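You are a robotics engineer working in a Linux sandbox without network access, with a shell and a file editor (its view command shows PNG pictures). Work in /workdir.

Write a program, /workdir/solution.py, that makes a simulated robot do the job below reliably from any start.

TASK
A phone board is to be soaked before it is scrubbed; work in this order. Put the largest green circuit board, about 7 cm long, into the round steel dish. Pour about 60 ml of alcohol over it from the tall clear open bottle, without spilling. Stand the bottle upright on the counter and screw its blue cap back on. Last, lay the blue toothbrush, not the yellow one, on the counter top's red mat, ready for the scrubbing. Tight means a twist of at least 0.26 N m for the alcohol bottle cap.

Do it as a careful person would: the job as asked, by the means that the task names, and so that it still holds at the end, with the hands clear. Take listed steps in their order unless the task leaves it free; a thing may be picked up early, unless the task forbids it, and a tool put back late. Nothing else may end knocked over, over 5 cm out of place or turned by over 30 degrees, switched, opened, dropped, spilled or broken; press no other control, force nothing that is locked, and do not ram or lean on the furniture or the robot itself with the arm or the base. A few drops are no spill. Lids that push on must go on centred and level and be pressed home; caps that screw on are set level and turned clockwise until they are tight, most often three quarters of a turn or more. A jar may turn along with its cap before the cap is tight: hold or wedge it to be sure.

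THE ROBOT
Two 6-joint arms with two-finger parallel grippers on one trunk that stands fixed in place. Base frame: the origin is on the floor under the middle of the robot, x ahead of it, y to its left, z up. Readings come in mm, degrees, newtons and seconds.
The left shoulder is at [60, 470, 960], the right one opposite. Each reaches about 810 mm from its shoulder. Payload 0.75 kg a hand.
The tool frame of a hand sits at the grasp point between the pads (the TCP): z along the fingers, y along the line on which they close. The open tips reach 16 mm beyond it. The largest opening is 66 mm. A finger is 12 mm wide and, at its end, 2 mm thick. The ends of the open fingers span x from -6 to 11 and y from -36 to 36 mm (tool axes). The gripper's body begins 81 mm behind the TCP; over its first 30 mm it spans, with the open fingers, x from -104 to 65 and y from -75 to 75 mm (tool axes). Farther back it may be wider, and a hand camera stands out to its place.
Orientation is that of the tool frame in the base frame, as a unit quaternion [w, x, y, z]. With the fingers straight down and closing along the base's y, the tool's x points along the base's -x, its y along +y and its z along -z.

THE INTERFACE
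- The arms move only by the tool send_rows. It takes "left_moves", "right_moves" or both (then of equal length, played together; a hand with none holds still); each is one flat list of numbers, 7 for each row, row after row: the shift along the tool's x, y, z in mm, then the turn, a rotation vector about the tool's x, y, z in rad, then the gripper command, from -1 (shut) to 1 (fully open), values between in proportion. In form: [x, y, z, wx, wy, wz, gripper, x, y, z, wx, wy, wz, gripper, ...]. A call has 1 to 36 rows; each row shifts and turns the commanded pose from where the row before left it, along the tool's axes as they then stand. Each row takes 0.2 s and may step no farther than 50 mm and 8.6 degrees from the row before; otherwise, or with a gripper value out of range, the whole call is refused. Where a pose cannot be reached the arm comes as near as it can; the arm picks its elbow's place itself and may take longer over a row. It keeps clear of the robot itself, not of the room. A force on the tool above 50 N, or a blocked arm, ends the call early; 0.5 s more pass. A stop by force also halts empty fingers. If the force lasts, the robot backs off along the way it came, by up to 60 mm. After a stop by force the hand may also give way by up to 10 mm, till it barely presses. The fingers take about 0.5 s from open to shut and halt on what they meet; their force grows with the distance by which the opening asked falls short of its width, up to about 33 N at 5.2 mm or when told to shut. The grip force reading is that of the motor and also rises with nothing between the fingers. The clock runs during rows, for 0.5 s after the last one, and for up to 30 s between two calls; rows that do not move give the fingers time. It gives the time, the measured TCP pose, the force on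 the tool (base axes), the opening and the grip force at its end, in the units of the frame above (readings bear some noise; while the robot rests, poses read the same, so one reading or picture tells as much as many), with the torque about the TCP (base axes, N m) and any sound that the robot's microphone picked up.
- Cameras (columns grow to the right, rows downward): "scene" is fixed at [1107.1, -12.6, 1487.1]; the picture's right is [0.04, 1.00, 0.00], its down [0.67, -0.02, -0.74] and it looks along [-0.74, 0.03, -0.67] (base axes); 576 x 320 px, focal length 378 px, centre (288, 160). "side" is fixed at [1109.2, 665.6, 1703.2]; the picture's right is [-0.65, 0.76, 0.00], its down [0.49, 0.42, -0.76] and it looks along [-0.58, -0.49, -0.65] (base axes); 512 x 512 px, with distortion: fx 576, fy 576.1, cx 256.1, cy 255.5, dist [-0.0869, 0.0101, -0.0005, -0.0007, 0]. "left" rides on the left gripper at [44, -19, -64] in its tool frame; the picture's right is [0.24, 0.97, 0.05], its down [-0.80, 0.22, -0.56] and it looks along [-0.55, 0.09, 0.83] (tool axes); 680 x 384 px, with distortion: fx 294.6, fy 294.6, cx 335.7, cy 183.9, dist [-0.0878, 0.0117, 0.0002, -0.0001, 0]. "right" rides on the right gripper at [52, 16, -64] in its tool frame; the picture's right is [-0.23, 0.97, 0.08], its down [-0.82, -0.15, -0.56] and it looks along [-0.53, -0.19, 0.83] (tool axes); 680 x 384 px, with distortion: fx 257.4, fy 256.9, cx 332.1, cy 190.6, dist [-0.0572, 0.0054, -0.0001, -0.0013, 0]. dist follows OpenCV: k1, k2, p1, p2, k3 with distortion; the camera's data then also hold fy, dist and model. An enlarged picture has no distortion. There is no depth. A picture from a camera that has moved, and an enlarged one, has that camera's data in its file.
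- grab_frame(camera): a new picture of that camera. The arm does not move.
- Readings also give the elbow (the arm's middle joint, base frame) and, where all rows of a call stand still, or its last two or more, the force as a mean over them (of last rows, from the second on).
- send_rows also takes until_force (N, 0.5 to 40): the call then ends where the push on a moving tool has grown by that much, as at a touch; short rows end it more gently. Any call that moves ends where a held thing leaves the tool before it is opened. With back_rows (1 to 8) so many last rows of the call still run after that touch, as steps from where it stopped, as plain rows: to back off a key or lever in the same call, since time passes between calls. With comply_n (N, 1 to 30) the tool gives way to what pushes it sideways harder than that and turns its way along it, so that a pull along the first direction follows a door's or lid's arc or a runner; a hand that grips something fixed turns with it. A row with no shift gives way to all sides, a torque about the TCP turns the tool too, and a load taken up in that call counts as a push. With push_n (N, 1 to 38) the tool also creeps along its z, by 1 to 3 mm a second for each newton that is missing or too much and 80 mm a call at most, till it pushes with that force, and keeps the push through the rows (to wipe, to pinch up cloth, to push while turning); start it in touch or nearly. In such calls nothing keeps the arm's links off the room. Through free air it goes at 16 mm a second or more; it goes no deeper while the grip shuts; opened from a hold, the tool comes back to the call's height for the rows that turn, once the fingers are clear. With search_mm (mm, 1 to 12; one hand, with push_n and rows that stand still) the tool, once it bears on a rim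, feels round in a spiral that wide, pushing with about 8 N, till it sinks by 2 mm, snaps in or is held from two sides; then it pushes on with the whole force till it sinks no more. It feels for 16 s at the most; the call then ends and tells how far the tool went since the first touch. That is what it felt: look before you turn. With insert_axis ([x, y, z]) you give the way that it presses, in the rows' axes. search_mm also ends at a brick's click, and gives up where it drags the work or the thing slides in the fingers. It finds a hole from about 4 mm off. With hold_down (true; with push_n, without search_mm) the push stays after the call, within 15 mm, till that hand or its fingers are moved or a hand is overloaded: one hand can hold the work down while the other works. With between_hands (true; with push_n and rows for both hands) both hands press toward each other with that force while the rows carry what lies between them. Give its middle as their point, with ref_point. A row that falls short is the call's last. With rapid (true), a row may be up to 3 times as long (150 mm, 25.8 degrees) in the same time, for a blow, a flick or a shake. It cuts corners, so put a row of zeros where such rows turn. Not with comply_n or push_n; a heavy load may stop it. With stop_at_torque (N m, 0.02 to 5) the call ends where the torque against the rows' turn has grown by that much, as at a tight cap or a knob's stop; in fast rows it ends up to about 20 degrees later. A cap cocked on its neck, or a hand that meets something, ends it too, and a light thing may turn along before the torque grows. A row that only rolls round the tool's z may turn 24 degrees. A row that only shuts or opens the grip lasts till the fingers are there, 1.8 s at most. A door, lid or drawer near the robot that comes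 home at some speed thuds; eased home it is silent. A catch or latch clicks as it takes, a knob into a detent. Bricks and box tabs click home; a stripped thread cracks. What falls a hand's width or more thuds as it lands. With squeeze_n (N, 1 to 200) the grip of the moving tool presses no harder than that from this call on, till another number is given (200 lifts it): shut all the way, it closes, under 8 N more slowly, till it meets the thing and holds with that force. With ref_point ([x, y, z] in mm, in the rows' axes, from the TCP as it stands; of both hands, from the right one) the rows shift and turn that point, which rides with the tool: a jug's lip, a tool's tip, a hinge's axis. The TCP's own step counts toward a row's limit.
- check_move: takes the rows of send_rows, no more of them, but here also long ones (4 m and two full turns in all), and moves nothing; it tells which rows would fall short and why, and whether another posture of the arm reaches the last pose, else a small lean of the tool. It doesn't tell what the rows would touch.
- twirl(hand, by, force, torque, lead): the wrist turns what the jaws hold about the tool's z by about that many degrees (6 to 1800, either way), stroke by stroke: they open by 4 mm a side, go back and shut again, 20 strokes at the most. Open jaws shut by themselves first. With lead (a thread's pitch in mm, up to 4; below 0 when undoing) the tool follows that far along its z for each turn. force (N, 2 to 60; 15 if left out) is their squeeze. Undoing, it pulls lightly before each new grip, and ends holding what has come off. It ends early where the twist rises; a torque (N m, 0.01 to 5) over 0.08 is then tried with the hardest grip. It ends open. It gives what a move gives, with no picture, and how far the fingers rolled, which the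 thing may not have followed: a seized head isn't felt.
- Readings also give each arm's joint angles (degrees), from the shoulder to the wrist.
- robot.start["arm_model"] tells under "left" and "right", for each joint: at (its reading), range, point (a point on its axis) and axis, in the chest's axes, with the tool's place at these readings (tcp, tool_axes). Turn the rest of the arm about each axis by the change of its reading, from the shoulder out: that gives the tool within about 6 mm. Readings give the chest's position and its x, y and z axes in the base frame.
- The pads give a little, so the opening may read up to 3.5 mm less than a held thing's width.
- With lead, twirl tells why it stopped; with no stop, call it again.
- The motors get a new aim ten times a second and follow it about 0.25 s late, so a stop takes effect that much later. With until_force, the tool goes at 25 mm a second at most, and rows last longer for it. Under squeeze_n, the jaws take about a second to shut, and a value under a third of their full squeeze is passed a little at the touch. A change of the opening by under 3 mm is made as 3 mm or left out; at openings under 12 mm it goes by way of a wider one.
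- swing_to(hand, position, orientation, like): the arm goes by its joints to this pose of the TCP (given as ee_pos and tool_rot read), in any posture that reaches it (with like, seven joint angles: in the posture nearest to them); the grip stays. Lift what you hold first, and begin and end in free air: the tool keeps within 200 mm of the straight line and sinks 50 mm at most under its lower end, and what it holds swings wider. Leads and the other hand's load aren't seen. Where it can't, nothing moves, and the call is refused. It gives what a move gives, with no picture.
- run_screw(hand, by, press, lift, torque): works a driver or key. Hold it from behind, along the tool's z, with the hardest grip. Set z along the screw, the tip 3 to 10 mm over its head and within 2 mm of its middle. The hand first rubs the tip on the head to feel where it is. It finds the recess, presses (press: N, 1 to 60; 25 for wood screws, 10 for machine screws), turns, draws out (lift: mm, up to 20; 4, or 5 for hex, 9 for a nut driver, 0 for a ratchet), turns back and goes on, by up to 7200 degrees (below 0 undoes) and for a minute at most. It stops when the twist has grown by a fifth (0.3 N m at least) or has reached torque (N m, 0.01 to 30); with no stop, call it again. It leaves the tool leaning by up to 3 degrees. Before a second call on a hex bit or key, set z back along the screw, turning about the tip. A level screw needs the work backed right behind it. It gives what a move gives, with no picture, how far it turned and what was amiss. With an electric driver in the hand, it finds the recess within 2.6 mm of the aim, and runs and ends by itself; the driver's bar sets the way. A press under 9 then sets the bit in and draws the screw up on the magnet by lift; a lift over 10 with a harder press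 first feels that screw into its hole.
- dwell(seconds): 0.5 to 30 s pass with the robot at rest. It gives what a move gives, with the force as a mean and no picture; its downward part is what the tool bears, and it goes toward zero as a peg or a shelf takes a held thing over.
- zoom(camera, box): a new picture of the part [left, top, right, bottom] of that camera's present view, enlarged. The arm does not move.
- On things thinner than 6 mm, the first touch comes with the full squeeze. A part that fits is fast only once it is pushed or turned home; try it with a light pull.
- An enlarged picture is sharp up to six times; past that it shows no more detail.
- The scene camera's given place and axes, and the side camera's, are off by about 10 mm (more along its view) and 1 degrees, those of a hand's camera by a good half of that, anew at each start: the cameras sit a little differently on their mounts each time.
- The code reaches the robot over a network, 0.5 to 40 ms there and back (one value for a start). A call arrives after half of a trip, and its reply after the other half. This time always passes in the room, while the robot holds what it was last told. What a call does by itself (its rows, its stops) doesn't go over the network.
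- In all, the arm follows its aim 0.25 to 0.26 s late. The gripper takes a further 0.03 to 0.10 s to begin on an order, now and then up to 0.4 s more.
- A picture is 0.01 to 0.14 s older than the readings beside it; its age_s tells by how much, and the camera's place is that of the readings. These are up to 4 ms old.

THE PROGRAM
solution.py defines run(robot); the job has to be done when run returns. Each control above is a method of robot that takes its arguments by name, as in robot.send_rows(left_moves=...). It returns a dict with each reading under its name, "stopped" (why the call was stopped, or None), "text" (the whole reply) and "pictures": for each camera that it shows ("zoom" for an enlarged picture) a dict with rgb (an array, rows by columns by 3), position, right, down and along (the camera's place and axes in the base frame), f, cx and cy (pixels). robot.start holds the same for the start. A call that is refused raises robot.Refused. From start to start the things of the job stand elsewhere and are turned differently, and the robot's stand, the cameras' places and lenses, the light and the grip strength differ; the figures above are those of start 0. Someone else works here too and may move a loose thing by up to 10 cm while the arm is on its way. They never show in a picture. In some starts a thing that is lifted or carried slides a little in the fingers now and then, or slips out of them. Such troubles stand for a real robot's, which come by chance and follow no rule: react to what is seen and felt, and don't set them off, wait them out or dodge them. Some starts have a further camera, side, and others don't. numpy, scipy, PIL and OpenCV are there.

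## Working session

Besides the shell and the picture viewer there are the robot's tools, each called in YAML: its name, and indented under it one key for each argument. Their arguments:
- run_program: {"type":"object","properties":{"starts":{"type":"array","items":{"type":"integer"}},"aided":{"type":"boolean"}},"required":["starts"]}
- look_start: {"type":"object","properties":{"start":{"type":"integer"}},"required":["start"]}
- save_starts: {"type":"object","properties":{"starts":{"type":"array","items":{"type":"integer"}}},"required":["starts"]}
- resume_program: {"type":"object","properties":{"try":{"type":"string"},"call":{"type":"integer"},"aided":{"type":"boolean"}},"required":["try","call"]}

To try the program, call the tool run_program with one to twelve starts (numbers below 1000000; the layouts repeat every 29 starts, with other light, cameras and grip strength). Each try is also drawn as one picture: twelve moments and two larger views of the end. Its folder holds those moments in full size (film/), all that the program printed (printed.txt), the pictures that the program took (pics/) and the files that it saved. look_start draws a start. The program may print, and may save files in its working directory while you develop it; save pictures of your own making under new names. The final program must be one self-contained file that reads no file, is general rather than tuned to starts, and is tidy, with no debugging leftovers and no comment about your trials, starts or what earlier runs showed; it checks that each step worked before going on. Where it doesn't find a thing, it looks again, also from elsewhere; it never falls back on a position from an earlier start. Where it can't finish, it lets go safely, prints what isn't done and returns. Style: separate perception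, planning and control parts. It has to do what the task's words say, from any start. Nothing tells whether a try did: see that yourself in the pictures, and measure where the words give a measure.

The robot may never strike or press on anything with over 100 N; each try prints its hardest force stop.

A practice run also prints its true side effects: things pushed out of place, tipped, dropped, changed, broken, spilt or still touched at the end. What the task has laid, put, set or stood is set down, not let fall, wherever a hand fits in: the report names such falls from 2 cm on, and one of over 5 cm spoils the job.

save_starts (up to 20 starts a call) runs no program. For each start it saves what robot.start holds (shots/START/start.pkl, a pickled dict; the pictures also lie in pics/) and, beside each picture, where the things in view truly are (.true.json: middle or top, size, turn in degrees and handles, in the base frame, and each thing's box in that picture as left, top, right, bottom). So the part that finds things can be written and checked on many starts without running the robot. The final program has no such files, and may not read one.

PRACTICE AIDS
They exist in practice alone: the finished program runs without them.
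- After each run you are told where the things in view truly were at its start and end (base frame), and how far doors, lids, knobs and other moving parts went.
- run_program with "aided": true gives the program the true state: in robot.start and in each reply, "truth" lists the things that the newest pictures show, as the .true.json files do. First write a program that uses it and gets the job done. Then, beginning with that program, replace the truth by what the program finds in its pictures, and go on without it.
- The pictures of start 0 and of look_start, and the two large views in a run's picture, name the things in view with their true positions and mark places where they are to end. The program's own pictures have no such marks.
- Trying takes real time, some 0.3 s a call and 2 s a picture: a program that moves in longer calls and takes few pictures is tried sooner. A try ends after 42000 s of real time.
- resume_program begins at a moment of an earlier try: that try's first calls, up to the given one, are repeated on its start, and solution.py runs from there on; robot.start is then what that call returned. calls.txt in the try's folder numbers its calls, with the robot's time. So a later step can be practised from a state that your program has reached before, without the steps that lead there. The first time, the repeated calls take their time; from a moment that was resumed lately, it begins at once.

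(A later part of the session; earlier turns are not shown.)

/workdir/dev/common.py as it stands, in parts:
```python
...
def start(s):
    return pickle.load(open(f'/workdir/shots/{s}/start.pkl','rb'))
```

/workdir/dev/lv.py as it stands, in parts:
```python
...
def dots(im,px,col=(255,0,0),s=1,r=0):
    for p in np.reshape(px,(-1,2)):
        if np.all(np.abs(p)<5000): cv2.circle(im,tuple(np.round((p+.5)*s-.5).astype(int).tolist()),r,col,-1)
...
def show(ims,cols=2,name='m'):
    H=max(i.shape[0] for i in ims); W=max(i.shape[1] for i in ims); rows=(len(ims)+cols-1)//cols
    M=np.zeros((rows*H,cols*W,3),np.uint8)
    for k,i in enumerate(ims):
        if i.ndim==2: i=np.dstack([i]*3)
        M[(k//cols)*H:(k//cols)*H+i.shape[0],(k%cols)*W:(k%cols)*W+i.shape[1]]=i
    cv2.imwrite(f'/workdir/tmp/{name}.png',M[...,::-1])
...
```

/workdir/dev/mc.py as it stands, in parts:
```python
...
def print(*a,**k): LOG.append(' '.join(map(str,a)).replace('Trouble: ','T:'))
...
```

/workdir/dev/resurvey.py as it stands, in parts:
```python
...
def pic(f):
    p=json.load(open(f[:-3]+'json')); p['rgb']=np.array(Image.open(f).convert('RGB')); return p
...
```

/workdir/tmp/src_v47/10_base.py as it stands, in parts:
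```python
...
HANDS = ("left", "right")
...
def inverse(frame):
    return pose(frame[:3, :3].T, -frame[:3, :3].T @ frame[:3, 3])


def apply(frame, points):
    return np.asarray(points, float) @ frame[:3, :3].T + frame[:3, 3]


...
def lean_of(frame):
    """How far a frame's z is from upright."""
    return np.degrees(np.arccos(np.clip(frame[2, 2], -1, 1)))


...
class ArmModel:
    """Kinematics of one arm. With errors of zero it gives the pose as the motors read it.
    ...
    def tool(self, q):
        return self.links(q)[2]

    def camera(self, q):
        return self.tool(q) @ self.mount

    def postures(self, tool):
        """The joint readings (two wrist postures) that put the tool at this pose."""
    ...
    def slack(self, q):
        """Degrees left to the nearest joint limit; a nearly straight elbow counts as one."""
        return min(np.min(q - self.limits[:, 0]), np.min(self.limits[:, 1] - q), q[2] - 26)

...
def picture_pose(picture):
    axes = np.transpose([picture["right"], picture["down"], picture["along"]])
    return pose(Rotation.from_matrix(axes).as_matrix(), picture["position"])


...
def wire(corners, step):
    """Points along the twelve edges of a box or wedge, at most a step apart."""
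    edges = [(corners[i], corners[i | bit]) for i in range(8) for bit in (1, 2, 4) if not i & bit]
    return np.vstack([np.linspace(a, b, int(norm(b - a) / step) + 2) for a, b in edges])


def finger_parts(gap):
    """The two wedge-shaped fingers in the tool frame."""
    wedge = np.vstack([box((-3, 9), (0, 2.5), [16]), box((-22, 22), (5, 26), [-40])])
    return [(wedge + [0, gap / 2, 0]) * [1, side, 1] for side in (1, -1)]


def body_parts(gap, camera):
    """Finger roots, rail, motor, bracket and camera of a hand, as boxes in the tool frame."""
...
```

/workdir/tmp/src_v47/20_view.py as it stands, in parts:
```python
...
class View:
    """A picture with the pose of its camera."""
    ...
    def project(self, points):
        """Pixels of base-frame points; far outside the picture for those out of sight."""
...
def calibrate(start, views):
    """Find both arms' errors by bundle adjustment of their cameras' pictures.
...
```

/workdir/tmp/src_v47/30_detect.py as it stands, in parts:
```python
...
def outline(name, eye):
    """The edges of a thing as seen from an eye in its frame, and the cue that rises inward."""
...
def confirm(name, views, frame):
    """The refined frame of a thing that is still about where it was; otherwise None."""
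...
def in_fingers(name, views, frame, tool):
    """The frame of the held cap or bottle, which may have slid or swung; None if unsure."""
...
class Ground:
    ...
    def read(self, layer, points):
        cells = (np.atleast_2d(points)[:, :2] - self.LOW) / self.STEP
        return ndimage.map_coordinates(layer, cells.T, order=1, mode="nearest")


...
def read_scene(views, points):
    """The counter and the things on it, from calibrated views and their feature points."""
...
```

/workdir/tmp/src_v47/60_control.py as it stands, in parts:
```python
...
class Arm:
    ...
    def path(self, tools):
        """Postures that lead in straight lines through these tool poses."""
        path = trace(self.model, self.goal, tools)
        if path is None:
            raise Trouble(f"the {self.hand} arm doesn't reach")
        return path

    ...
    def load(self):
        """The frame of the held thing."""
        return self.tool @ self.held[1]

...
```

```bash
cd /workdir && cp tmp/final_v3.py solution.py && sed -n 1,304p src/30_detect.py
```

```text
# ======================================================================================
# Perception: finding the things
# ======================================================================================
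# A thing's frame has its origin in the middle of its underside, z up and x along its length.

BOARD_HALF_WIDTH, SHIELD_HEIGHT = 21.2, 2.2
# The bright shield frame that stands on the board, as one line.
SHIELD = np.array([(-19.3, -4.5), (-25.3, -3.9), (-24.7, 17.5), (32.3, 15.9), (31.1, -3.9),
                   (5.7, -3.8), (4.8, -15.6), (-20, -15.5), (-19.3, -4.5), (-9.4, -5), (-9, 16.8)])
DISH_RADIUS, DISH_HEIGHT, DISH_FLOOR = 49.0, 42.0, 4.0
CAP_RADIUS, CAP_HEIGHT = 15.0, 16.0
BOTTLE_RADIUS, BOTTLE_HEIGHT, BOTTLE_WALL, NECK_RADIUS = 28.8, 148.0, 0.8, 11.8
BOTTLE_PROFILE = ([0, 96, 100, 105, 110, 120, 125, 128, 148],
                  [28.8, 28.8, 28.2, 26.3, 23, 16, 12.9, 11.9, 11.8])
LOW_STRIPE, TOP_STRIPE, NECK_RING, RING_RADIUS = (30.9, 35.1), (86.4, 90.5), (130.9, 132.6), 14.4
MAT_THICKNESS = 2.0
BRUSH_PROFILE = ([-92, -85, -68, -55, -30, 0, 60, 80, 92], [2, 6, 6, 3.2, 3.5, 7, 6.5, 4, 1.5])


def band(u, v, *limits):
    """Mask of the rings between successive pairs of radii."""
    return np.searchsorted(limits, np.hypot(u, v), side="right") % 2 == 1


def slab(u, v, half_length, half_width):
    return (np.abs(u) < half_length) & (np.abs(v) < half_width)


def brush_shape(u, v, margin):
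    return slab(u, v, 92 + margin, np.interp(u, *BRUSH_PROFILE) + margin)


def board_shape(u, v, margin):
    """The board is a rectangle with two corners of one long side cut out."""
    return (slab(u + 1.5, v, 25 + margin, BOARD_HALF_WIDTH + margin)
            | slab(u - 1.5, v - 8, 32.5 + margin, 13.3 + margin))


def shield_points(step):
    """Points along the board's shield frame, and its direction at each."""
    shares = [np.arange(step / 2, norm(b - a), step) for a, b in zip(SHIELD, SHIELD[1:])]
    ways = np.repeat(unit(np.diff(SHIELD, axis=0)), [len(s) for s in shares], axis=0)
    starts = np.repeat(SHIELD[:-1], [len(s) for s in shares], axis=0)
    return starts + np.concatenate(shares)[:, None] * ways, ways


def pattern(name, u, v):
    """How a thing looks from above: layers of (height, cue, where it shows, where it doesn't)."""
    if name == "cap":
        return [(CAP_HEIGHT, "blue", band(u, v, 0, 14), band(u, v, 17, 26))]
    if name == "dish":
        return [(DISH_HEIGHT, "edge", band(u, v, 47.5, 50), band(u, v, 42, 45, 53, 56))]
    if name == "bottle":
        return [(np.mean(TOP_STRIPE), "blue", band(u, v, 27.5, 30.5), band(u, v, 19, 23, 35, 39)),
                (np.mean(NECK_RING), "blue", band(u, v, 12, 15), band(u, v, 0, 8, 19, 22))]
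    if name == "board":
        return [(2, "circuit", board_shape(u, v, 0), board_shape(u, v, 12) & ~board_shape(u, v, 2))]
    if name == "shield":
        shield = cKDTree(shield_points(0.5)[0])
        aside = shield.query(np.stack([u, v], -1), distance_upper_bound=4)[0]
        return [(SHIELD_HEIGHT, "dark", (aside > 1.6) & (aside < 3.2) & board_shape(u, v, -1),
                 aside < 0.7)]
    if name == "brush":
        return [(6, "blue", brush_shape(u, v, -0.5) & (u > -62),
                 brush_shape(u, v, 9) & ~brush_shape(u, v, 1.5))]
    return [(MAT_THICKNESS, "red", slab(u, v, 108, 52), slab(u, v, 120, 64) & ~slab(u, v, 110, 54))]


def arcs(eye, radius, z, inward, side=0):
    """Edge points of a level circle, each with a step along it and a step to its inner side.

    A side of 1 keeps the part that faces the eye, and -1 the part that faces away.
    """
    outward = circle(1, 0, max(48, int(2 * radius)))
    points = radius * outward + z * UP
    keep = side * ((eye - points) * outward).sum(1) >= 0
    return np.stack([points, np.cross(UP, outward), inward[0] * outward + inward[1] * UP], 1)[keep]


def sides(xs, half_widths, z):
    """Edge points, as from arcs, of the two long sides of a flat thing."""
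    return np.array([[[x, side * half, z], [1, 0, 0], [0, -side, 0]]
                     for x, half in zip(xs, half_widths) for side in (1, -1)])


def disc_outline(eye, radius, bottom, top):
    near, far = (bottom, top) if eye[2] > top else (top, bottom)
    return np.vstack([arcs(eye, radius, near, (-1, 0), 1), arcs(eye, radius, far, (-1, 0), -1)])


def outline(name, eye):
    """The edges of a thing as seen from an eye in its frame, and the cue that rises inward."""
    if name == "cap":
        return "blueness", disc_outline(eye, CAP_RADIUS, 0, CAP_HEIGHT - 0.5)
    if name == "cap top":
        return "blueness", arcs(eye, CAP_RADIUS, CAP_HEIGHT - 0.5, (-1, 0), -1)
    if name == "dish":
        return "dark", arcs(eye, DISH_RADIUS, DISH_HEIGHT, (0, 0))
    if name == "neck":
        return "blueness", disc_outline(eye, RING_RADIUS, *NECK_RING)
    if name == "bottle":
        ring = disc_outline(eye, RING_RADIUS, *NECK_RING)
        if eye[2] < TOP_STRIPE[1]:
            share = (TOP_STRIPE[1] + 2 - eye[2]) / (NECK_RING[0] - eye[2])
            ring = ring[norm((eye + share * (ring[:, 0] - eye))[:, :2]) > BOTTLE_RADIUS]
        return "blueness", np.vstack([
            arcs(eye, BOTTLE_RADIUS, LOW_STRIPE[0], (0, 1), 1),
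            arcs(eye, BOTTLE_RADIUS, LOW_STRIPE[1], (0, -1), 1),
            arcs(eye, BOTTLE_RADIUS, TOP_STRIPE[0], (0, 1), 1),
            arcs(eye, BOTTLE_RADIUS, TOP_STRIPE[1], (0, -1), int(eye[2] < TOP_STRIPE[1])), ring])
    if name == "board":
        points, ways = (np.insert(part, 2, z, axis=1)
                        for part, z in zip(shield_points(5), (SHIELD_HEIGHT, 0)))
        frame = [np.stack([points + 0.7 * away, ways, away], 1)
                 for away in (np.cross(UP, ways), np.cross(ways, UP))]
        return "dark", np.vstack([*frame, sides(range(-21, 22, 3), [BOARD_HALF_WIDTH] * 15, 1)])
    xs = np.arange(-56, 84, 4)
    return "blueness", sides(xs, np.interp(xs, *BRUSH_PROFILE), 5)


def grid(low, high, step):
    """Level grid of (x, y) over a rectangle."""
    return np.stack(np.meshgrid(*(np.arange(a, b, step) for a, b in zip(low, high)),
                                indexing="ij"), -1)


def overhead(views, cue, cells, z):
    """A cue's mean over the views on a level plane, as if seen from above, and where it is seen."""
    points = np.insert(cells.astype(float), 2, z, axis=-1)
    total, count = np.zeros((2, *cells.shape[:2]), np.float32)
    for view in views:
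        values = view.sample(cue, view.project(points))
        total += np.nan_to_num(values)
        count += np.isfinite(values)
    return total / np.maximum(count, 1), count > 0


def search(name, views, z, low, high, yaws, step=2.0):
    """Where a thing that stands at height z best matches its pattern: (frame, score)."""
    reach = {"shield": 42, "brush": 104, "mat": 136}.get(name, 60)
    cells = grid(np.subtract(low, reach), np.add(high, reach), step)
    offsets = grid([-reach] * 2, [reach + 1] * 2, step)
    maps = [np.dstack(overhead(views, cue, cells, z + height))
            for height, cue, *_ in pattern(name, *offsets.T)]

    def mean_under(mask, seen, unseen):
        total, share = cv2.filter2D(seen.astype(np.float32), -1, mask / mask.sum()).T
        return ((total + 0.3 * unseen * (1 - share)) / (0.3 + 0.7 * share)).T

    best = (None, -np.inf)
    inner = np.s_[int(reach / step):-int(reach / step)]
    for yaw in yaws:
        u, v = np.moveaxis(offsets @ rot("z", yaw)[:2, :2], -1, 0)
        score = np.sum([mean_under(on, seen, 0) - mean_under(off, seen, 1)
                        for seen, (*_, on, off) in zip(maps, pattern(name, u, v))], 0)[inner, inner]
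        top = np.unravel_index(score.argmax(), score.shape)
        if score[top] > best[1]:
            best = pose(rot("z", yaw), [*cells[inner, inner][top], z]), score[top]
    return best


def trace_edges(name, view, frame, reach):
    """Look for a thing's edges within reach (mm) of where its frame puts them.

    Returns the edge points that were found, their pixels, the edges' normals in the picture
    and the number of points that were in sight.
    """
    cue, edges = outline(name, apply(inverse(frame), view.eye))
    pixels, along, inward = (view.project(apply(frame, edges[:, 0] + 0.1 * step))
                             for step in (0, edges[:, 1], edges[:, 2]))
    normals = unit((along - pixels) @ [[0, 1], [-1, 0]])
    sense = np.sign(((inward - pixels) * normals).sum(1, keepdims=True))
    blur = max(1.0, view.focal[0] / 600)
    span = max(reach * view.focal[0] / norm(view.eye - frame[:3, 3]), 2 * blur)
    steps = np.linspace(-span, span, 41)
    ahead, behind = (view.sample(cue, pixels[:, None] + (steps + s)[:, None] * normals[:, None])
                     for s in (blur, -blur))
    rise = np.where(sense == 0, np.abs(ahead - behind), sense * (ahead - behind))
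    in_sight = np.isfinite(rise).all(1)
    peak = (np.nan_to_num(rise) * (1 - 0.4 * (steps / span) ** 2)).argmax(1)
    around = np.take_along_axis(rise, np.clip(peak[:, None] + [-1, 0, 1], 0, 40), 1)
    found = np.isfinite(around).all(1) & (around[:, 1] > 0.07) & (peak % 40 > 0)
    return (edges[found, 0], (pixels + steps[peak, None] * normals)[found], normals[found],
            np.sum(in_sight | found))


def fit_outline(name, views, frame, doubt, reaches=(4, 2.5, 1.5), axes=np.eye(3)):
    """Move a thing's frame until its edges lie on those in the views.

    doubt tells how far the frame may be off along and about the given axes.
    Returns the new frame and the share of the edge points in sight that bear it out.
    """
    middle = apply(frame, [0, 0, 75 if name == "bottle" else 0])
    change, start = np.zeros(6), frame

    def moved(change):
        shift, turn = (change * doubt).reshape(2, 3) @ axes.T
        return pose(from_rotvec(turn), middle + shift) @ shifted(start, -middle)

    def misses(change, traces):
        frame = moved(change)
        return np.concatenate([
            ((view.project(apply(frame, points)) - pixels) * normals).sum(1)
            / (0.4 + view.focal[0] * (0.001 + 0.3 / norm(view.eye - middle)))
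            for view, (points, pixels, normals, _) in zip(views, traces)] + [change])

    for reach in reaches:
        traces = [trace_edges(name, view, moved(change), reach) for view in views]
        fit = least_squares(misses, change, args=(traces,), loss="cauchy", max_nfev=12)
        change = fit.x
    in_sight = max(sum(trace[3] for trace in traces), 24)
    return moved(change), np.sum(np.abs(fit.fun[:-6]) < 2) / in_sight


# How well a thing's pattern and its outline have to match.
LEAST_MATCH = {"board": (0.5, 0), "dish": (0.12, 0.75), "bottle": (0.35, 0.45),
               "cap": (0.55, 0.6), "brush": (0.45, 0.6), "mat": (0.5, 0)}
WORKSPACE = ((230, -560), (720, 540))


def locate(name, views, counter, near=None, reach=130, height_doubt=0.0):
    """The frame of a thing on the counter, near a place or anywhere; None if it isn't seen."""
    low, high = WORKSPACE if near is None else (near[:2] - reach, near[:2] + reach)
    yaws = {"board": range(0, 360, 6), "brush": range(0, 360, 3), "mat": range(0, 180, 3)}
    frame, score = search(name, views, counter, low, high, yaws.get(name, [0]))
    support = 1.0
    if name not in ("mat", "board"):
        doubt = [2, 2, height_doubt, 0, 0, 4 * (name == "brush")]
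        frame, support = fit_outline(name, views, frame, doubt)
    note("locate", name, len(views), score, support, frame[:3, 3], heading(frame[:3, 0]))
    return frame if np.all(np.greater((score, support), LEAST_MATCH[name])) else None


def confirm(name, views, frame):
    """The refined frame of a thing that is still about where it was; otherwise None."""
    found, spare, reaches = frame, np.inf, (7, 3.5, 1.5)
    window = frame[2, 3], frame[:2, 3] - 16, frame[:2, 3] + 16
    if name == "board":
        found, score = search("shield", views, *window, range(0, 360, 3), 1.0)
        spare, reaches = score - 0.15, (2.5, 1.5)
    elif name == "cap":
        found, score = search("cap", views, *window, [heading(frame[:3, 0])])
        spare = score - 0.35
    doubt = [3, 3, 2 * (name in ("board", "bottle")), 0, 0, 4 * (name in ("board", "brush"))]
    found, support = fit_outline(name, views, found, doubt, reaches)
    note("confirm", name, spare, support, (found - frame)[:3, 3], apart(found, frame)[1], views[-1])
    return found if spare > 0 and support > 0.5 else None


def centre_on_neck(view, bottle):
    """The bottle's frame, moved to where a close view shows its neck ring."""
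    found, support = fit_outline("neck", [view], bottle, [3, 3, 0, 0, 0, 0], (7, 3.5, 1.5))
    note("neck", support, (found - bottle)[:3, 3], view)
    return found if support > 0.4 else bottle


def cap_rise(view, cap):
    """How far the neck has pushed the cap up between the fingers; infinite if it is gone."""
    found, support = fit_outline("cap top", [view], cap, [0.5, 0.5, 4, 0, 0, 0], (6, 3, 1.5))
    note("rise", support, (found - cap)[:3, 3], view)
    return found[2, 3] - cap[2, 3] if support > 0.4 else np.inf


def in_fingers(name, views, frame, tool):
    """The frame of the held cap or bottle, which may have slid or swung; None if unsure."""
    guesses, doubt = [(0, 0)], [3, 2, 3, 0, 0, 0]
    if name == "bottle":
        guesses, doubt = itertools.product((0, 7, 14, 21, -7), (0, -8, 8)), [5, 1, 5, 0.7, 6, 0.7]
    _, support = fit_outline(name, views, frame, np.multiply(doubt, 0.02), [1.5], tool[:3, :3])
    fits = [(support + 0.05, support, frame)] if name == "bottle" else []
    for slide, swing in guesses:
        guess = tool @ pose(rot("y", swing)) @ inverse(tool) @ frame @ pose(None, -slide * UP)
        found, support = fit_outline(name, views, guess, doubt, (6, 3, 1.5), tool[:3, :3])
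        fits.append((support - min(0.02 * sum(apart(found, frame)), 0.12), support, found))
    _, support, found = max(fits, key=lambda fit: fit[0])
    note("fingers", name, support, (inverse(tool) @ (found - frame) @ [0, 0, 70 * (name == "bottle"), 1])[:3], to_rotvec(found[:3, :3] @ frame[:3, :3].T) @ tool[:3, :3], views[-1])
    return found if support > 0.55 else None


def disc_share(view, cue, middle, radius):
    """A cue's mean on a level disc, of which a third at least has to be in sight."""
    cells = grid([-radius] * 2, [radius + 1] * 2, 1)
    values, seen = (layer[norm(cells) < radius]
                    for layer in overhead([view], cue, cells + middle[:2], middle[2]))
    note("share", cue, values.sum() / max(seen.sum(), len(seen) / 3), view)
    return values.sum() / max(seen.sum(), len(seen) / 3)


def board_in_dish(view, dish):
    """Whether the dish's smooth floor shows the board's many small parts."""
    return disc_share(view, "edge", apply(dish, DISH_FLOOR * UP), 22) > 0.5


def cap_on_neck(view, cap):
    """Whether the cap's full blue top shows, not just the neck's blue ring."""
    return disc_share(view, "blue", apply(cap, CAP_HEIGHT * UP), 9) > 0.75


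def mat_share(view, brush):
    """How much of the ground round the brush's frame is the mat; NaN if too little shows."""
    cells = grid([-102, -22], [103, 23], 2)
    around = cells[~brush_shape(*np.moveaxis(cells, -1, 0), 9)]
    red = view.sample("red", view.project(apply(brush, np.insert(around, 2, 0, axis=1)))[None])
    note("red", np.nansum(red) / max(np.isfinite(red).sum(), 1), np.isfinite(red).sum())
```

save_starts:
  starts: [507]

```text
shots/507: start.pkl, pics/000_scene.true.json, pics/000_right.true.json, pics/000_left.true.json, pics/000_side.true.json
```

```bash
cd /workdir && cat dev/resurvey.py dev/lv.py dev/build.sh dev/hook.py; cat src/20_view.py | sed -n 1,110p; cat src/40_level.py; cat dev/sum2.py
```

```text
# rebuild the calibrated survey of a run from its pictures -> tmp/sv_<run>.pkl
exec(open('/workdir/dev/lv.py').read())
from PIL import Image
import os
def pic(f):
    p=json.load(open(f[:-3]+'json')); p['rgb']=np.array(Image.open(f).convert('RGB')); return p
def survey(run):
    d='/workdir/runs/'+run; out=f'/workdir/tmp/sv_{run}.pkl'
    F=[f for f in sorted(glob.glob(d+'/pics/*.png')) if f[:-4].split('_')[-1] in HANDS and '/000_' not in f][:24]
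    st=pickle.load(open('/workdir/shots/0/start.pkl','rb')); V=[]
    if os.path.exists(d+'/notes.pkl'):
        V=list(notes(run)[1].values())[:24]; S=pickle.load(open(d+'/state_put_board_in_dish.pkl','rb'))['scene']; return V,S[0],S[2]
    if os.path.exists(out):
        D,z,th=pickle.load(open(out,'rb'))
        for x in D: v=View.__new__(View); v.__dict__=x; V.append(v)
        return V,z,th
    st=pickle.load(open(f"/workdir/shots/{run.split('start')[1]}/start.pkl",'rb'))
    for f in F:
        h=f[:-4].split('_')[-1]; p=pic(f); N=ArmModel(st,h); q=N.postures(picture_pose(p)@inverse(N.mount))[0]; v=View(p,N.camera(q),h,q,66.)
        v.blockers=[apply(N.tool(q),wire(x,6)) for x in finger_parts(66)+body_parts(66,0)[:2]]; V.append(v)
    M,P,miss=calibrate(st,V)
    for v in V: v.frame=M[v.hand].camera(v.q); v.blockers=[apply(M[v.hand].tool(v.q),wire(x,6)) for x in finger_parts(66)+body_parts(66,0)[:2]]
    S=read_scene(V,P); pickle.dump(([{k:x for k,x in v.__dict__.items() if k!='hidden'} for v in V],S.counter,S.things),open(out,'wb')); return V,S.counter,S.things
def ortho(V,cells,z):
    P=np.insert(cells.astype(float),2,z,axis=-1); A=[]
    for v in V:
        im=np.where(v.hidden[...,None],np.nan,v.rgb).astype(np.float32); A.append(cv2.remap(im,v.project(P).astype(np.float32),None,cv2.INTER_LINEAR,borderValue=(np.nan,)*3))
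    return np.nan_to_num(np.nanmedian(A,0)).astype(np.uint8)
import pickle,sys,glob,json
for _f in sorted(glob.glob('/workdir/src/[1-6]*.py')): exec(compile(open(_f).read(),_f,'exec'))
np.set_printoptions(precision=2,suppress=True,linewidth=190,legacy='1.25')
def loadviews(run):
    out=[]
    for d in pickle.load(open(f'/workdir/runs/{run}/views.pkl','rb')):
        v=View(d,d['frame'],d['hand'],d['q'],d['gap']); v.name=d['name']; v.d=d; out.append(v)
    return out
def circ(c,r,R=np.eye(3),n=90):
    a=np.linspace(0,2*np.pi,n,endpoint=False); return np.array(c)+np.c_[r*np.cos(a),r*np.sin(a),0*a]@R.T
def dots(im,px,col=(255,0,0),s=1,r=0):
    for p in np.reshape(px,(-1,2)):
        if np.all(np.abs(p)<5000): cv2.circle(im,tuple(np.round((p+.5)*s-.5).astype(int).tolist()),r,col,-1)
def big(v,s): return cv2.resize(v.rgb if hasattr(v,'rgb') else v,None,fx=s,fy=s,interpolation=cv2.INTER_CUBIC if s>=1 else cv2.INTER_AREA)
def show(ims,cols=2,name='m'):
    H=max(i.shape[0] for i in ims); W=max(i.shape[1] for i in ims); rows=(len(ims)+cols-1)//cols
    M=np.zeros((rows*H,cols*W,3),np.uint8)
    for k,i in enumerate(ims):
        if i.ndim==2: i=np.dstack([i]*3)
        M[(k//cols)*H:(k//cols)*H+i.shape[0],(k%cols)*W:(k%cols)*W+i.shape[1]]=i
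    cv2.imwrite(f'/workdir/tmp/{name}.png',M[...,::-1])
def logviews(run,errs=None):
    st,log=pickle.load(open(f'/workdir/runs/{run}/log.pkl','rb')); e=np.load(f'/workdir/runs/{errs or run}/err.npy'); out=[]
    for n,k,r in log:
        if n in('grab_frame','zoom') and k['camera'] in HANDS:
            h=k['camera']; p=r['pictures'][h if n=='grab_frame' else 'zoom']; N=ArmModel(st,h); M=ArmModel(st,h,e[HANDS.index(h)])
            q=min(N.postures(picture_pose(p)@inverse(N.mount)),key=lambda x:abs(x-last[h]).sum()); out.append(View(p,M.camera(q),h,q,gaps[h]))
        elif not isinstance(r,str):
            for h in HANDS:
                if h+'_joint angles' in r: last[h]=np.array(r[h+'_joint angles'])[ArmModel.MOVING]; gaps[h]=r[h+'_finger_gap']
    return st,out
last={}; gaps={}
NAMES=dict(board='donor board',dish='steel wash dish',bottle='alcohol bottle',cap='alcohol bottle cap',brush='old toothbrush',mat='red heat mat')
def calviews(run):
    st,V=logviews(run); e=np.load(f'/workdir/runs/{run}/err.npy'); M={h:ArmModel(st,h,x) for h,x in zip(HANDS,e)}
    for v in V: v.blockers=[apply(M[v.hand].tool(v.q),wire(p,6)) for p in finger_parts(v.gap)+body_parts(v.gap,0)[:2]]
    T={o['name']:o for o in st['truth']}
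    return V,T,M
def note(*a): pass
def notes(run):
    N=pickle.load(open(glob.glob(f'/workdir/runs/{run}')[0]+'/notes.pkl','rb')); V={}
    for n in N:
        if n[0]=='view': v=View.__new__(View); v.__dict__=n[2]; V[n[1]]=v
    return [(n[0],n[1],*[V[x[1]] if isinstance(x,tuple) and x[:1]==('V',) else x for x in n[2:]]) for n in N if n[0]!='view'],V
def picviews(run):
    from PIL import Image
    d=glob.glob(f'/workdir/runs/{run}')[0]; S=pickle.load(open(d+'/state_put_board_in_dish.pkl','rb')); out=[]
    def mk(x): m=ArmModel.__new__(ArmModel); m.__dict__=x; return m
    for f in sorted(glob.glob(d+'/pics/*.png')):
        h=f[:-4].split('_')[-1]
        if h not in HANDS or '/000_' in f: continue
        p=json.load(open(f[:-3]+'json')); p['rgb']=np.array(Image.open(f).convert('RGB')); a=S['arms'][HANDS.index(h)]; N,M=mk(a['nominal']),mk(a['model'])
        q=N.postures(picture_pose(p)@inverse(N.mount))[0]; v=View(p,M.camera(q),h,q,66); v.blockers=[apply(M.tool(q),wire(x,6)) for x in finger_parts(66)+body_parts(66,0)[:2]]; out.append(v)
    return out,S
cd /workdir; cat src/*.py dev/hook.py dev/x1.py "$@" > solution.py; python -c "import ast;ast.parse(open('/workdir/solution.py').read())"


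import pickle as _pk, os as _os, traceback as _tb, time as _time
np.set_printoptions(precision=1,suppress=True,linewidth=190,legacy='1.25')
_N=[]; _F=open('notes.txt','w'); _S=int(_os.getcwd().split('start')[-1].split('_')[0]) if 'start' in _os.getcwd() else 0
def _fmt(x):
    if isinstance(x,View): return f'V{x.n}'
    if isinstance(x,(float,np.floating)): return f'{x:.2f}'
    if isinstance(x,np.ndarray) and x.shape==(4,4): return str(x[:3,3])
    if isinstance(x,dict): return str(x.get('stopped'))+' | '+' / '.join(l for l in x['text'].split('\n') if not l.startswith(('left','right','chest','truth')))[:500]
    return str(x) if not callable(x) and not isinstance(x,(Job,Arm)) else ''
_X={}
def note(tag,*a):
    if tag=='view':
        v=a[0]; v.n=len(_rec.log); _N.append((tag,v.n,v)); return
    _N.append((tag,len(_rec.log),*[('V',x.n) if isinstance(x,View) else x for x in a if not callable(x) and not isinstance(x,(Job,Arm,dict))]))
    if tag!='sent': print(len(_rec.log),_rec.t,tag,*map(_fmt,a),file=_F,flush=True)
    if tag=='step': _save(a[1],a[0])
    if tag in _X: _X[tag](*a)
def _save(job,name):
    if job.scene.ground is None: return
    d=dict(call=len(_rec.log),arms=[{k:(v.__dict__ if isinstance(v,ArmModel) else v) for k,v in a.__dict__.items() if k not in('robot','other','reply')} for a in job.arms],scene=(job.scene.counter,job.scene.ground.__dict__,job.scene.things),job={k:v for k,v in job.__dict__.items() if k not in('robot','arms','left','right','scene','plan')})
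    _pk.dump(d,open(f'state_{name}.pkl','wb'))
class _Rec:
    def __init__(s,r): s._r=r; s.log=[]; s.start=r.start; s.Refused=r.Refused; s.t=0
    def __getattr__(s,n):
        f=getattr(s._r,n)
        def g(**k):
            try: r=f(**k)
            except s.Refused as e:
                s.log.append((n,k,str(e))); raise
            s.t=r.get('t',s.t); s.log.append((n,k,{**r,'pictures':None,'wall':_time.time()})); return r
        return g
_run=run
def run(robot):
    global _rec
    _rec=_Rec(robot)
    try: _run(_rec)
    except Exception: print(_tb.format_exc(),file=_F,flush=True); print(_tb.format_exc()[-120:])
    finally:
        _pk.dump((_rec.start,_rec.log),open('log.pkl','wb'))
        _pk.dump([(*n[:2],{k:v for k,v in n[2].__dict__.items() if k not in('cues','hidden')}) if n[0]=='view' else n for n in _N],open('notes.pkl','wb'))
# ======================================================================================
# Perception: pictures and self-calibration
# ======================================================================================

class View:
    """A picture with the pose of its camera."""

    def __init__(self, picture, frame, hand=None, q=None, gap=0.0):
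        self.rgb = picture["rgb"]
        self.size = np.array(self.rgb.shape[1::-1])
        self.focal = np.array([picture["f"], picture.get("fy", picture["f"])])
        self.centre = np.array([picture["cx"], picture["cy"]]) - 0.5
        self.dist = np.array(picture.get("dist", np.zeros(5)), float)
        self.frame = frame
        self.hand, self.q, self.gap = hand, q, gap
        self.blockers = []

    @property
    def eye(self):
        return self.frame[:3, 3]

    def project(self, points):
        """Pixels of base-frame points; far outside the picture for those out of sight."""
        local = (np.asarray(points, float) - self.eye) @ self.frame[:3, :3]
        depth = np.maximum(local[..., 2], 1e-3)
        x, y = local[..., 0] / depth, local[..., 1] / depth
        k1, k2, p1, p2, k3 = self.dist[:5]
        r2 = np.minimum(x * x + y * y, 6)
        radial = 1 + r2 * (k1 + r2 * (k2 + r2 * k3))
        bent = np.stack([x * radial + 2 * p1 * x * y + p2 * (r2 + 2 * x * x),
                         y * radial + 2 * p2 * x * y + p1 * (r2 + 2 * y * y)], -1)
        return np.where(r2[..., None] < 6, bent * self.focal + self.centre, -1e4)

    def slopes(self, pixels):
        """Undistorted (x / z, y / z) of pixels."""
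        matrix = np.r_[np.c_[np.diag(self.focal), self.centre], [[0, 0, 1]]]
        pixels = np.asarray(pixels, float)
        flat = cv2.undistortPointsIter(pixels.reshape(-1, 1, 2), matrix, self.dist, None, None,
                                       (cv2.TERM_CRITERIA_COUNT, 12, 0))
        return flat.reshape(pixels.shape)

    @cached_property
    def hidden(self):
        """Mask of the pixels that the blockers (hands and what they hold) cover."""
        mask = np.zeros(self.rgb.shape[:2], np.uint8)
        for points in self.blockers:
            pixels = self.project(points)
            pixels = pixels[pixels[:, 0] > -1e4].astype(np.int32)
            if len(pixels) > 2:
                cv2.fillConvexPoly(mask, cv2.convexHull(pixels), 1)
        reach = 2 * int(0.018 * self.focal[0]) + 1
        return cv2.dilate(mask, np.ones((reach, reach), np.uint8)) > 0

    @cached_property
    def white(self):
        """The log colour of the light greys in the picture."""
        shown = np.log(self.rgb[~self.hidden][::7] + 10.0)
        greys = shown[(np.ptp(shown, axis=1) < 0.35) & (shown.max(1) < np.log(262))]
        greys = greys if len(greys) > 50 else np.full((1, 3), np.log(200))
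        light = greys.mean(1)
        return np.median(greys[light > np.percentile(light, 90) - 0.35], axis=0)

    def sample(self, cue, pixels):
        """A cue's values at a grid of pixels; NaN where nothing is seen."""
        if not pixels.size:
            return np.zeros(pixels.shape[:2])
        return cv2.remap(cue_picture(self, cue), pixels.astype(np.float32), None, cv2.INTER_LINEAR,
                         borderValue=np.nan)


@lru_cache(maxsize=26)
def cue_picture(view, cue):
    """A picture of one quality, free of colour cast and exposure; NaN where hidden."""
    logs = np.log(cv2.GaussianBlur(view.rgb.astype(np.float32), (0, 0), 0.6) + 10)
    r, g, b = cv2.split(logs - view.white.astype(np.float32))
    dark, scale = -(r + g + b) / 3, float(np.sqrt(view.focal[0] / 280))

    def edge():
        slope = np.hypot(*np.gradient(cv2.GaussianBlur(dark, (0, 0), 0.7 * scale)))
        return ramp(slope * scale, 0.015, 0.05)

    def cover():
        return np.max([ramp(dark, 0.3, 0.5), ramp(np.ptp([r, g, b], axis=0), 0.12, 0.2), edge()], 0)

    picture = {"dark": lambda: dark, "edge": edge, "cover": cover,
               "blueness": lambda: np.minimum(b - r, 2 * (b - g)),
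               "blue": lambda: ramp(np.minimum(b - r, 2 * (b - g)), 0.1, 0.4),
               "red": lambda: ramp(r - g - 0.3 * np.maximum(g - b, 0), 0.27, 0.42),
               "circuit": lambda: cover() * ramp(g - np.maximum(r, b), -0.3, -0.15)}[cue]()
    return np.where(view.hidden, np.float32("nan"), picture)


def ramp(values, low, high):
    return np.clip((values - low) / (high - low), 0, 1)


def match_features(views):
    """Features seen in several views, as (view index, feature index, slopes) arrays."""
    sift = cv2.SIFT_create(1500, contrastThreshold=0.012, enable_precise_upscale=True)
    slopes, codes = [], []
    for view in views:
        keys, code = sift.detectAndCompute(cv2.cvtColor(view.rgb, cv2.COLOR_RGB2GRAY), None)
        slopes.append(view.slopes([key.pt for key in keys]) if keys else np.zeros((0, 2)))
        codes.append(np.sqrt(code / code.sum(1, keepdims=True)) if keys else None)
    first = np.cumsum([0] + [len(s) for s in slopes])
    links = [np.zeros((0, 2), int)]
    for i, j in itertools.combinations(range(len(views)), 2):
        if min(len(slopes[i]), len(slopes[j])) < 15:
            continue
        distance = 2 - 2 * codes[i] @ codes[j].T

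# ======================================================================================
# Perception: the level in the bottle
# ======================================================================================

BOTTLE_FLOOR = 2.0
# The millilitres whose level shows, and those that reach over the label's low stripe.
LEVEL_RANGE, OVER_STRIPE = (52.0, 195.0), 78.0


def far_wall(view, bottle, angles, heights):
    """The inside of the bottle's far wall, seen through its shoulder and rolled out flat.

    Returns its log colours (heights by angles) and a mask of what is in sight.
    """
    eye = apply(inverse(bottle), view.eye)
    around, z = np.meshgrid(np.radians(heading(-eye) + angles), heights)
    radius = BOTTLE_RADIUS - BOTTLE_WALL / 2
    points = np.stack([radius * np.cos(around), radius * np.sin(around), z], -1)
    rays = eye - points
    across = -2 * (points * rays)[..., :2].sum(-1) / (rays[..., :2] ** 2).sum(-1)
    over_label = z + across * rays[..., 2] > TOP_STRIPE[1] + 3
    pixels = view.project(apply(bottle, points)).astype(np.float32)
    logs = np.log(cv2.remap(view.rgb, pixels, None, cv2.INTER_CUBIC) + np.float32(10))
    return logs, over_label & np.isfinite(view.sample("dark", pixels))


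def line_scores(evidence, angles, step):
    """For each row of a rolled-out wall, the mean evidence along its best slanted circle."""
    rows, columns = np.indices(evidence.shape, np.float32)
    scores = []
    for slant in np.arange(-3, 3.1, 0.25) / step:
        lines = cv2.remap(evidence.astype(np.float32), columns,
                          rows + np.float32(slant * np.sin(np.radians(angles))), cv2.INTER_LINEAR)
        scores.append(np.nansum(lines, 1) / (np.isfinite(lines).sum(1) + 0.2 * len(angles)))
    return np.max(scores, 0)


def volume_seen(view, bottle, step=0.2):
    """The millilitres in the upright bottle; None if they don't show clearly.

    The label hides the level from the side. From above, the liquid shows against the far
    wall as a step to a lighter, greener shade, which is measured from the label's top stripe.
    """
    bottle, support = fit_outline("bottle", [view], bottle, [3, 3, 3, 2, 2, 0], (7, 4, 2, 1.5))
    angles, heights = np.arange(-50, 50, 0.5), np.arange(16, 92, step)
    logs, in_sight = far_wall(view, bottle, angles, heights)

    def drop(picture, mm, columns):
        return -ndimage.gaussian_filter(picture, (mm / step, columns), (1, 0)) / step

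    light = ndimage.gaussian_filter(logs.mean(2), 1)
    stripe = line_scores(ramp(drop(light, 0.5, 1), 0, 1), angles, step)
    stripe = heights[np.argmax(stripe * (np.abs(heights - TOP_STRIPE[0]) < 3))]
    depths = heights + TOP_STRIPE[0] - stripe - BOTTLE_FLOOR
    volumes = depths * np.pi * (BOTTLE_RADIUS - BOTTLE_WALL) ** 2 / 1000
    unlettered = cv2.morphologyEx(light, cv2.MORPH_CLOSE,
                                  cv2.getStructuringElement(cv2.MORPH_ELLIPSE, (15, 15)))
    lighter = np.clip(drop(unlettered, 0.4, 2) / 0.12, -1, 1)
    greener = np.clip(drop(logs @ [-1, 1.4, -0.4], 1, 4) / 0.025, -1, 1)
    evidence = greener + lighter * (volumes > OVER_STRIPE)[:, None]
    scores = line_scores(np.where(in_sight, evidence, np.nan), angles, step)
    scores *= scores == ndimage.maximum_filter1d(scores, 25)
    scores *= np.searchsorted(LEVEL_RANGE, volumes) == 1
    volume, margin = volumes[scores.argmax()], scores.max() - np.sort(scores)[-2]
    note("wall", support, stripe, volume, scores.max(), margin, lambda: (logs, in_sight, drop(unlettered, 0.4, 2), drop(logs @ [-1, 1.4, -0.4], 1, 4), scores))
    return volume if support > 0.5 and margin > 0.25 else None


import glob,sys,re
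for d in sorted(glob.glob(f'runs/{sys.argv[1]}_start*')):
    L=[l.split() for l in open(d+'/notes.txt')]; L=[l for l in L if len(l)>2]; out=[]
    P=[l for l in L if l[2]=='POURED']
    if P: out.append(P[0][3][:-3]+''.join(f'>{l[4][:-3]}/{l[5].split(".")[0]}' for l in P))
    out.append('walls '+','.join(l[7] for l in L if l[2]=='wall'))
    out.append('hooks %d'%sum(l[2]=='hooked' for l in L))
    for i,l in enumerate(L):
        if l[2]=='turned': out.append(f'{l[3]} {l[4][:-3]} '+','.join(x[-2] for x in L[i-4:i] if x[2:4]==['roll','1']))
    print(d[14:],' | '.join(out))
```

```bash
cd /workdir && export OMP_NUM_THREADS=1 && cat > tmp/h1.py <<'E'
exec(open('/workdir/dev/resurvey.py').read())
def calib(run):
    out=f'/workdir/tmp/cal_{run}.pkl'; d='/workdir/runs/'+run
    st=pickle.load(open(f"/workdir/shots/{run.split('start')[1]}/start.pkl",'rb'))
    if not os.path.exists(out):
        F=[f for f in sorted(glob.glob(d+'/pics/*.png')) if f[:-4].split('_')[-1] in HANDS and '/000_' not in f][:24]; V=[]
        for f in F:
            h=f[:-4].split('_')[-1]; p=pic(f); N=ArmModel(st,h); q=N.postures(picture_pose(p)@inverse(N.mount))[0]; v=View(p,N.camera(q),h,q,66.)
            v.blockers=[apply(N.tool(q),wire(x,6)) for x in finger_parts(66)+body_parts(66,0)[:2]]; V.append(v)
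        M,P,miss=calibrate(st,V)
        for v in V: v.frame=M[v.hand].camera(v.q); v.blockers=[apply(M[v.hand].tool(v.q),wire(x,6)) for x in finger_parts(66)+body_parts(66,0)[:2]]
        S=read_scene(V,P); pickle.dump(({h:m.__dict__ for h,m in M.items()},S.counter,S.things,S.ground.__dict__),open(out,'wb'))
    D,z,th,g=pickle.load(open(out,'rb')); M={}
    for h in D: M[h]=ArmModel.__new__(ArmModel); M[h].__dict__=D[h]
    return st,M,z,th
def getv(run,st,M,n,gap,load=True):
    h=n.split('_')[1]; p=pic(f'/workdir/runs/{run}/pics/{n}.png'); N=ArmModel(st,h)
    Q=N.postures(picture_pose(p)@inverse(N.mount)); q=[q for q in Q if N.slack(q)>0][0]
    v=View(p,M[h].camera(q),h,q,gap); B=[apply(M[h].tool(q),wire(x,6)) for x in finger_parts(gap)+body_parts(gap,0)][:4]
    v.blockers=B[int(M[h].mount[1,3]<0)::2] if load else B; v.tool=M[h].tool(q); return v
if __name__=='__main__' and len(sys.argv)==1:
    run='049_start507'; st,M,z,th=calib(run); print(z,th['bottle'][:3,3],th['dish'][:3,3])
    def note(*a): print('  ',*[x for x in a if not isinstance(x,View) and not callable(x)])
    b=th['bottle']
    for n in ('102_left','104_left'): b=confirm('bottle',[getv(run,st,M,n,66,False)],b)
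    ims=[]; inside=None
    for n in '109_left 113_left 126_left 152_left 155_left 346_left'.split():
        v=getv(run,st,M,n,55)
        if inside is None: inside=inverse(v.tool)@b; inside[1,3]=0
        print(n,v.q,v.tool[:3,3],'base',(v.tool@inside)[2,3]-z, 'dip',lean_of(v.tool))
        f=in_fingers('bottle',[v],v.tool@inside,v.tool); im=v.rgb.copy()
        for fr,c in ((v.tool@inside,(255,0,0)),(f,(0,255,0))):
            if fr is not None: dots(im,v.project(apply(fr,outline('bottle',apply(inverse(fr),v.eye))[1][:,0])),c,r=2)
        if f is not None: inside=inverse(v.tool)@f; print('   base',f[2,3]-z,lean_of(f))
        ims.append(im)
    show(ims,2)
E
python tmp/h1.py
```

```text
786.3985043977546 [490.05 -63.56 786.4 ] [453.03 149.87 786.4 ]
   confirm bottle inf 0.9527027027027027 [0.03 0.63 0.22] 0.0
   confirm bottle inf 0.9444444444444444 [-0.3  -0.09 -0.06] 0.0
109_left [ 60.89  54.85  67.16 -96.12  36.24 111.62] [494.31 -63.99 848.66] base 0.1669990875101348 dip 111.97606361949528
   fingers bottle 0.7755102040816326 [0. 0. 0.] [0. 0. 0.]
   base 0.1669990875101348 0.0
113_left [  43.17   18.95  138.8  -145.61   51.95  165.11] [440.27 237.71 881.91] base 33.271079513769564 dip 108.78800767107863
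   fingers bottle 0.2777777777777778 [23.39  1.25  5.49] [-0.13 -1.26  0.38]
126_left [  43.17   18.99  138.79 -145.7    51.98  165.27] [440.27 237.43 881.83] base 33.192842910838635 dip 108.76055669553948
   fingers bottle 0.23076923076923078 [18.95  0.03 12.75] [-0.06 -7.96  0.13]
152_left [ 48.79  14.16 121.93 -76.94  38.83  77.95] [435.04 228.53 888.17] base 52.72806552862096 dip 131.22718816460687
   fingers bottle 0.2553191489361702 [29.64 -0.02  3.36] [-0.07  9.01  0.25]
155_left [  43.03   13.17  138.79 -141.23   43.06  158.85] [435.31 238.8  895.04] base 46.651925077038186 dip 113.11789288181208
   fingers bottle 0.28125 [20.66 -0.25  6.85] [-0.12  9.09  0.51]
346_left [ 60.75  49.84  66.76 -86.44  35.18 101.03] [493.93 -65.82 892.53] base 44.1776431684184 dip 113.47000008177773
   fingers bottle 0.23728813559322035 [14.66  0.52  2.95] [ 0.09 14.46 -0.46]
```

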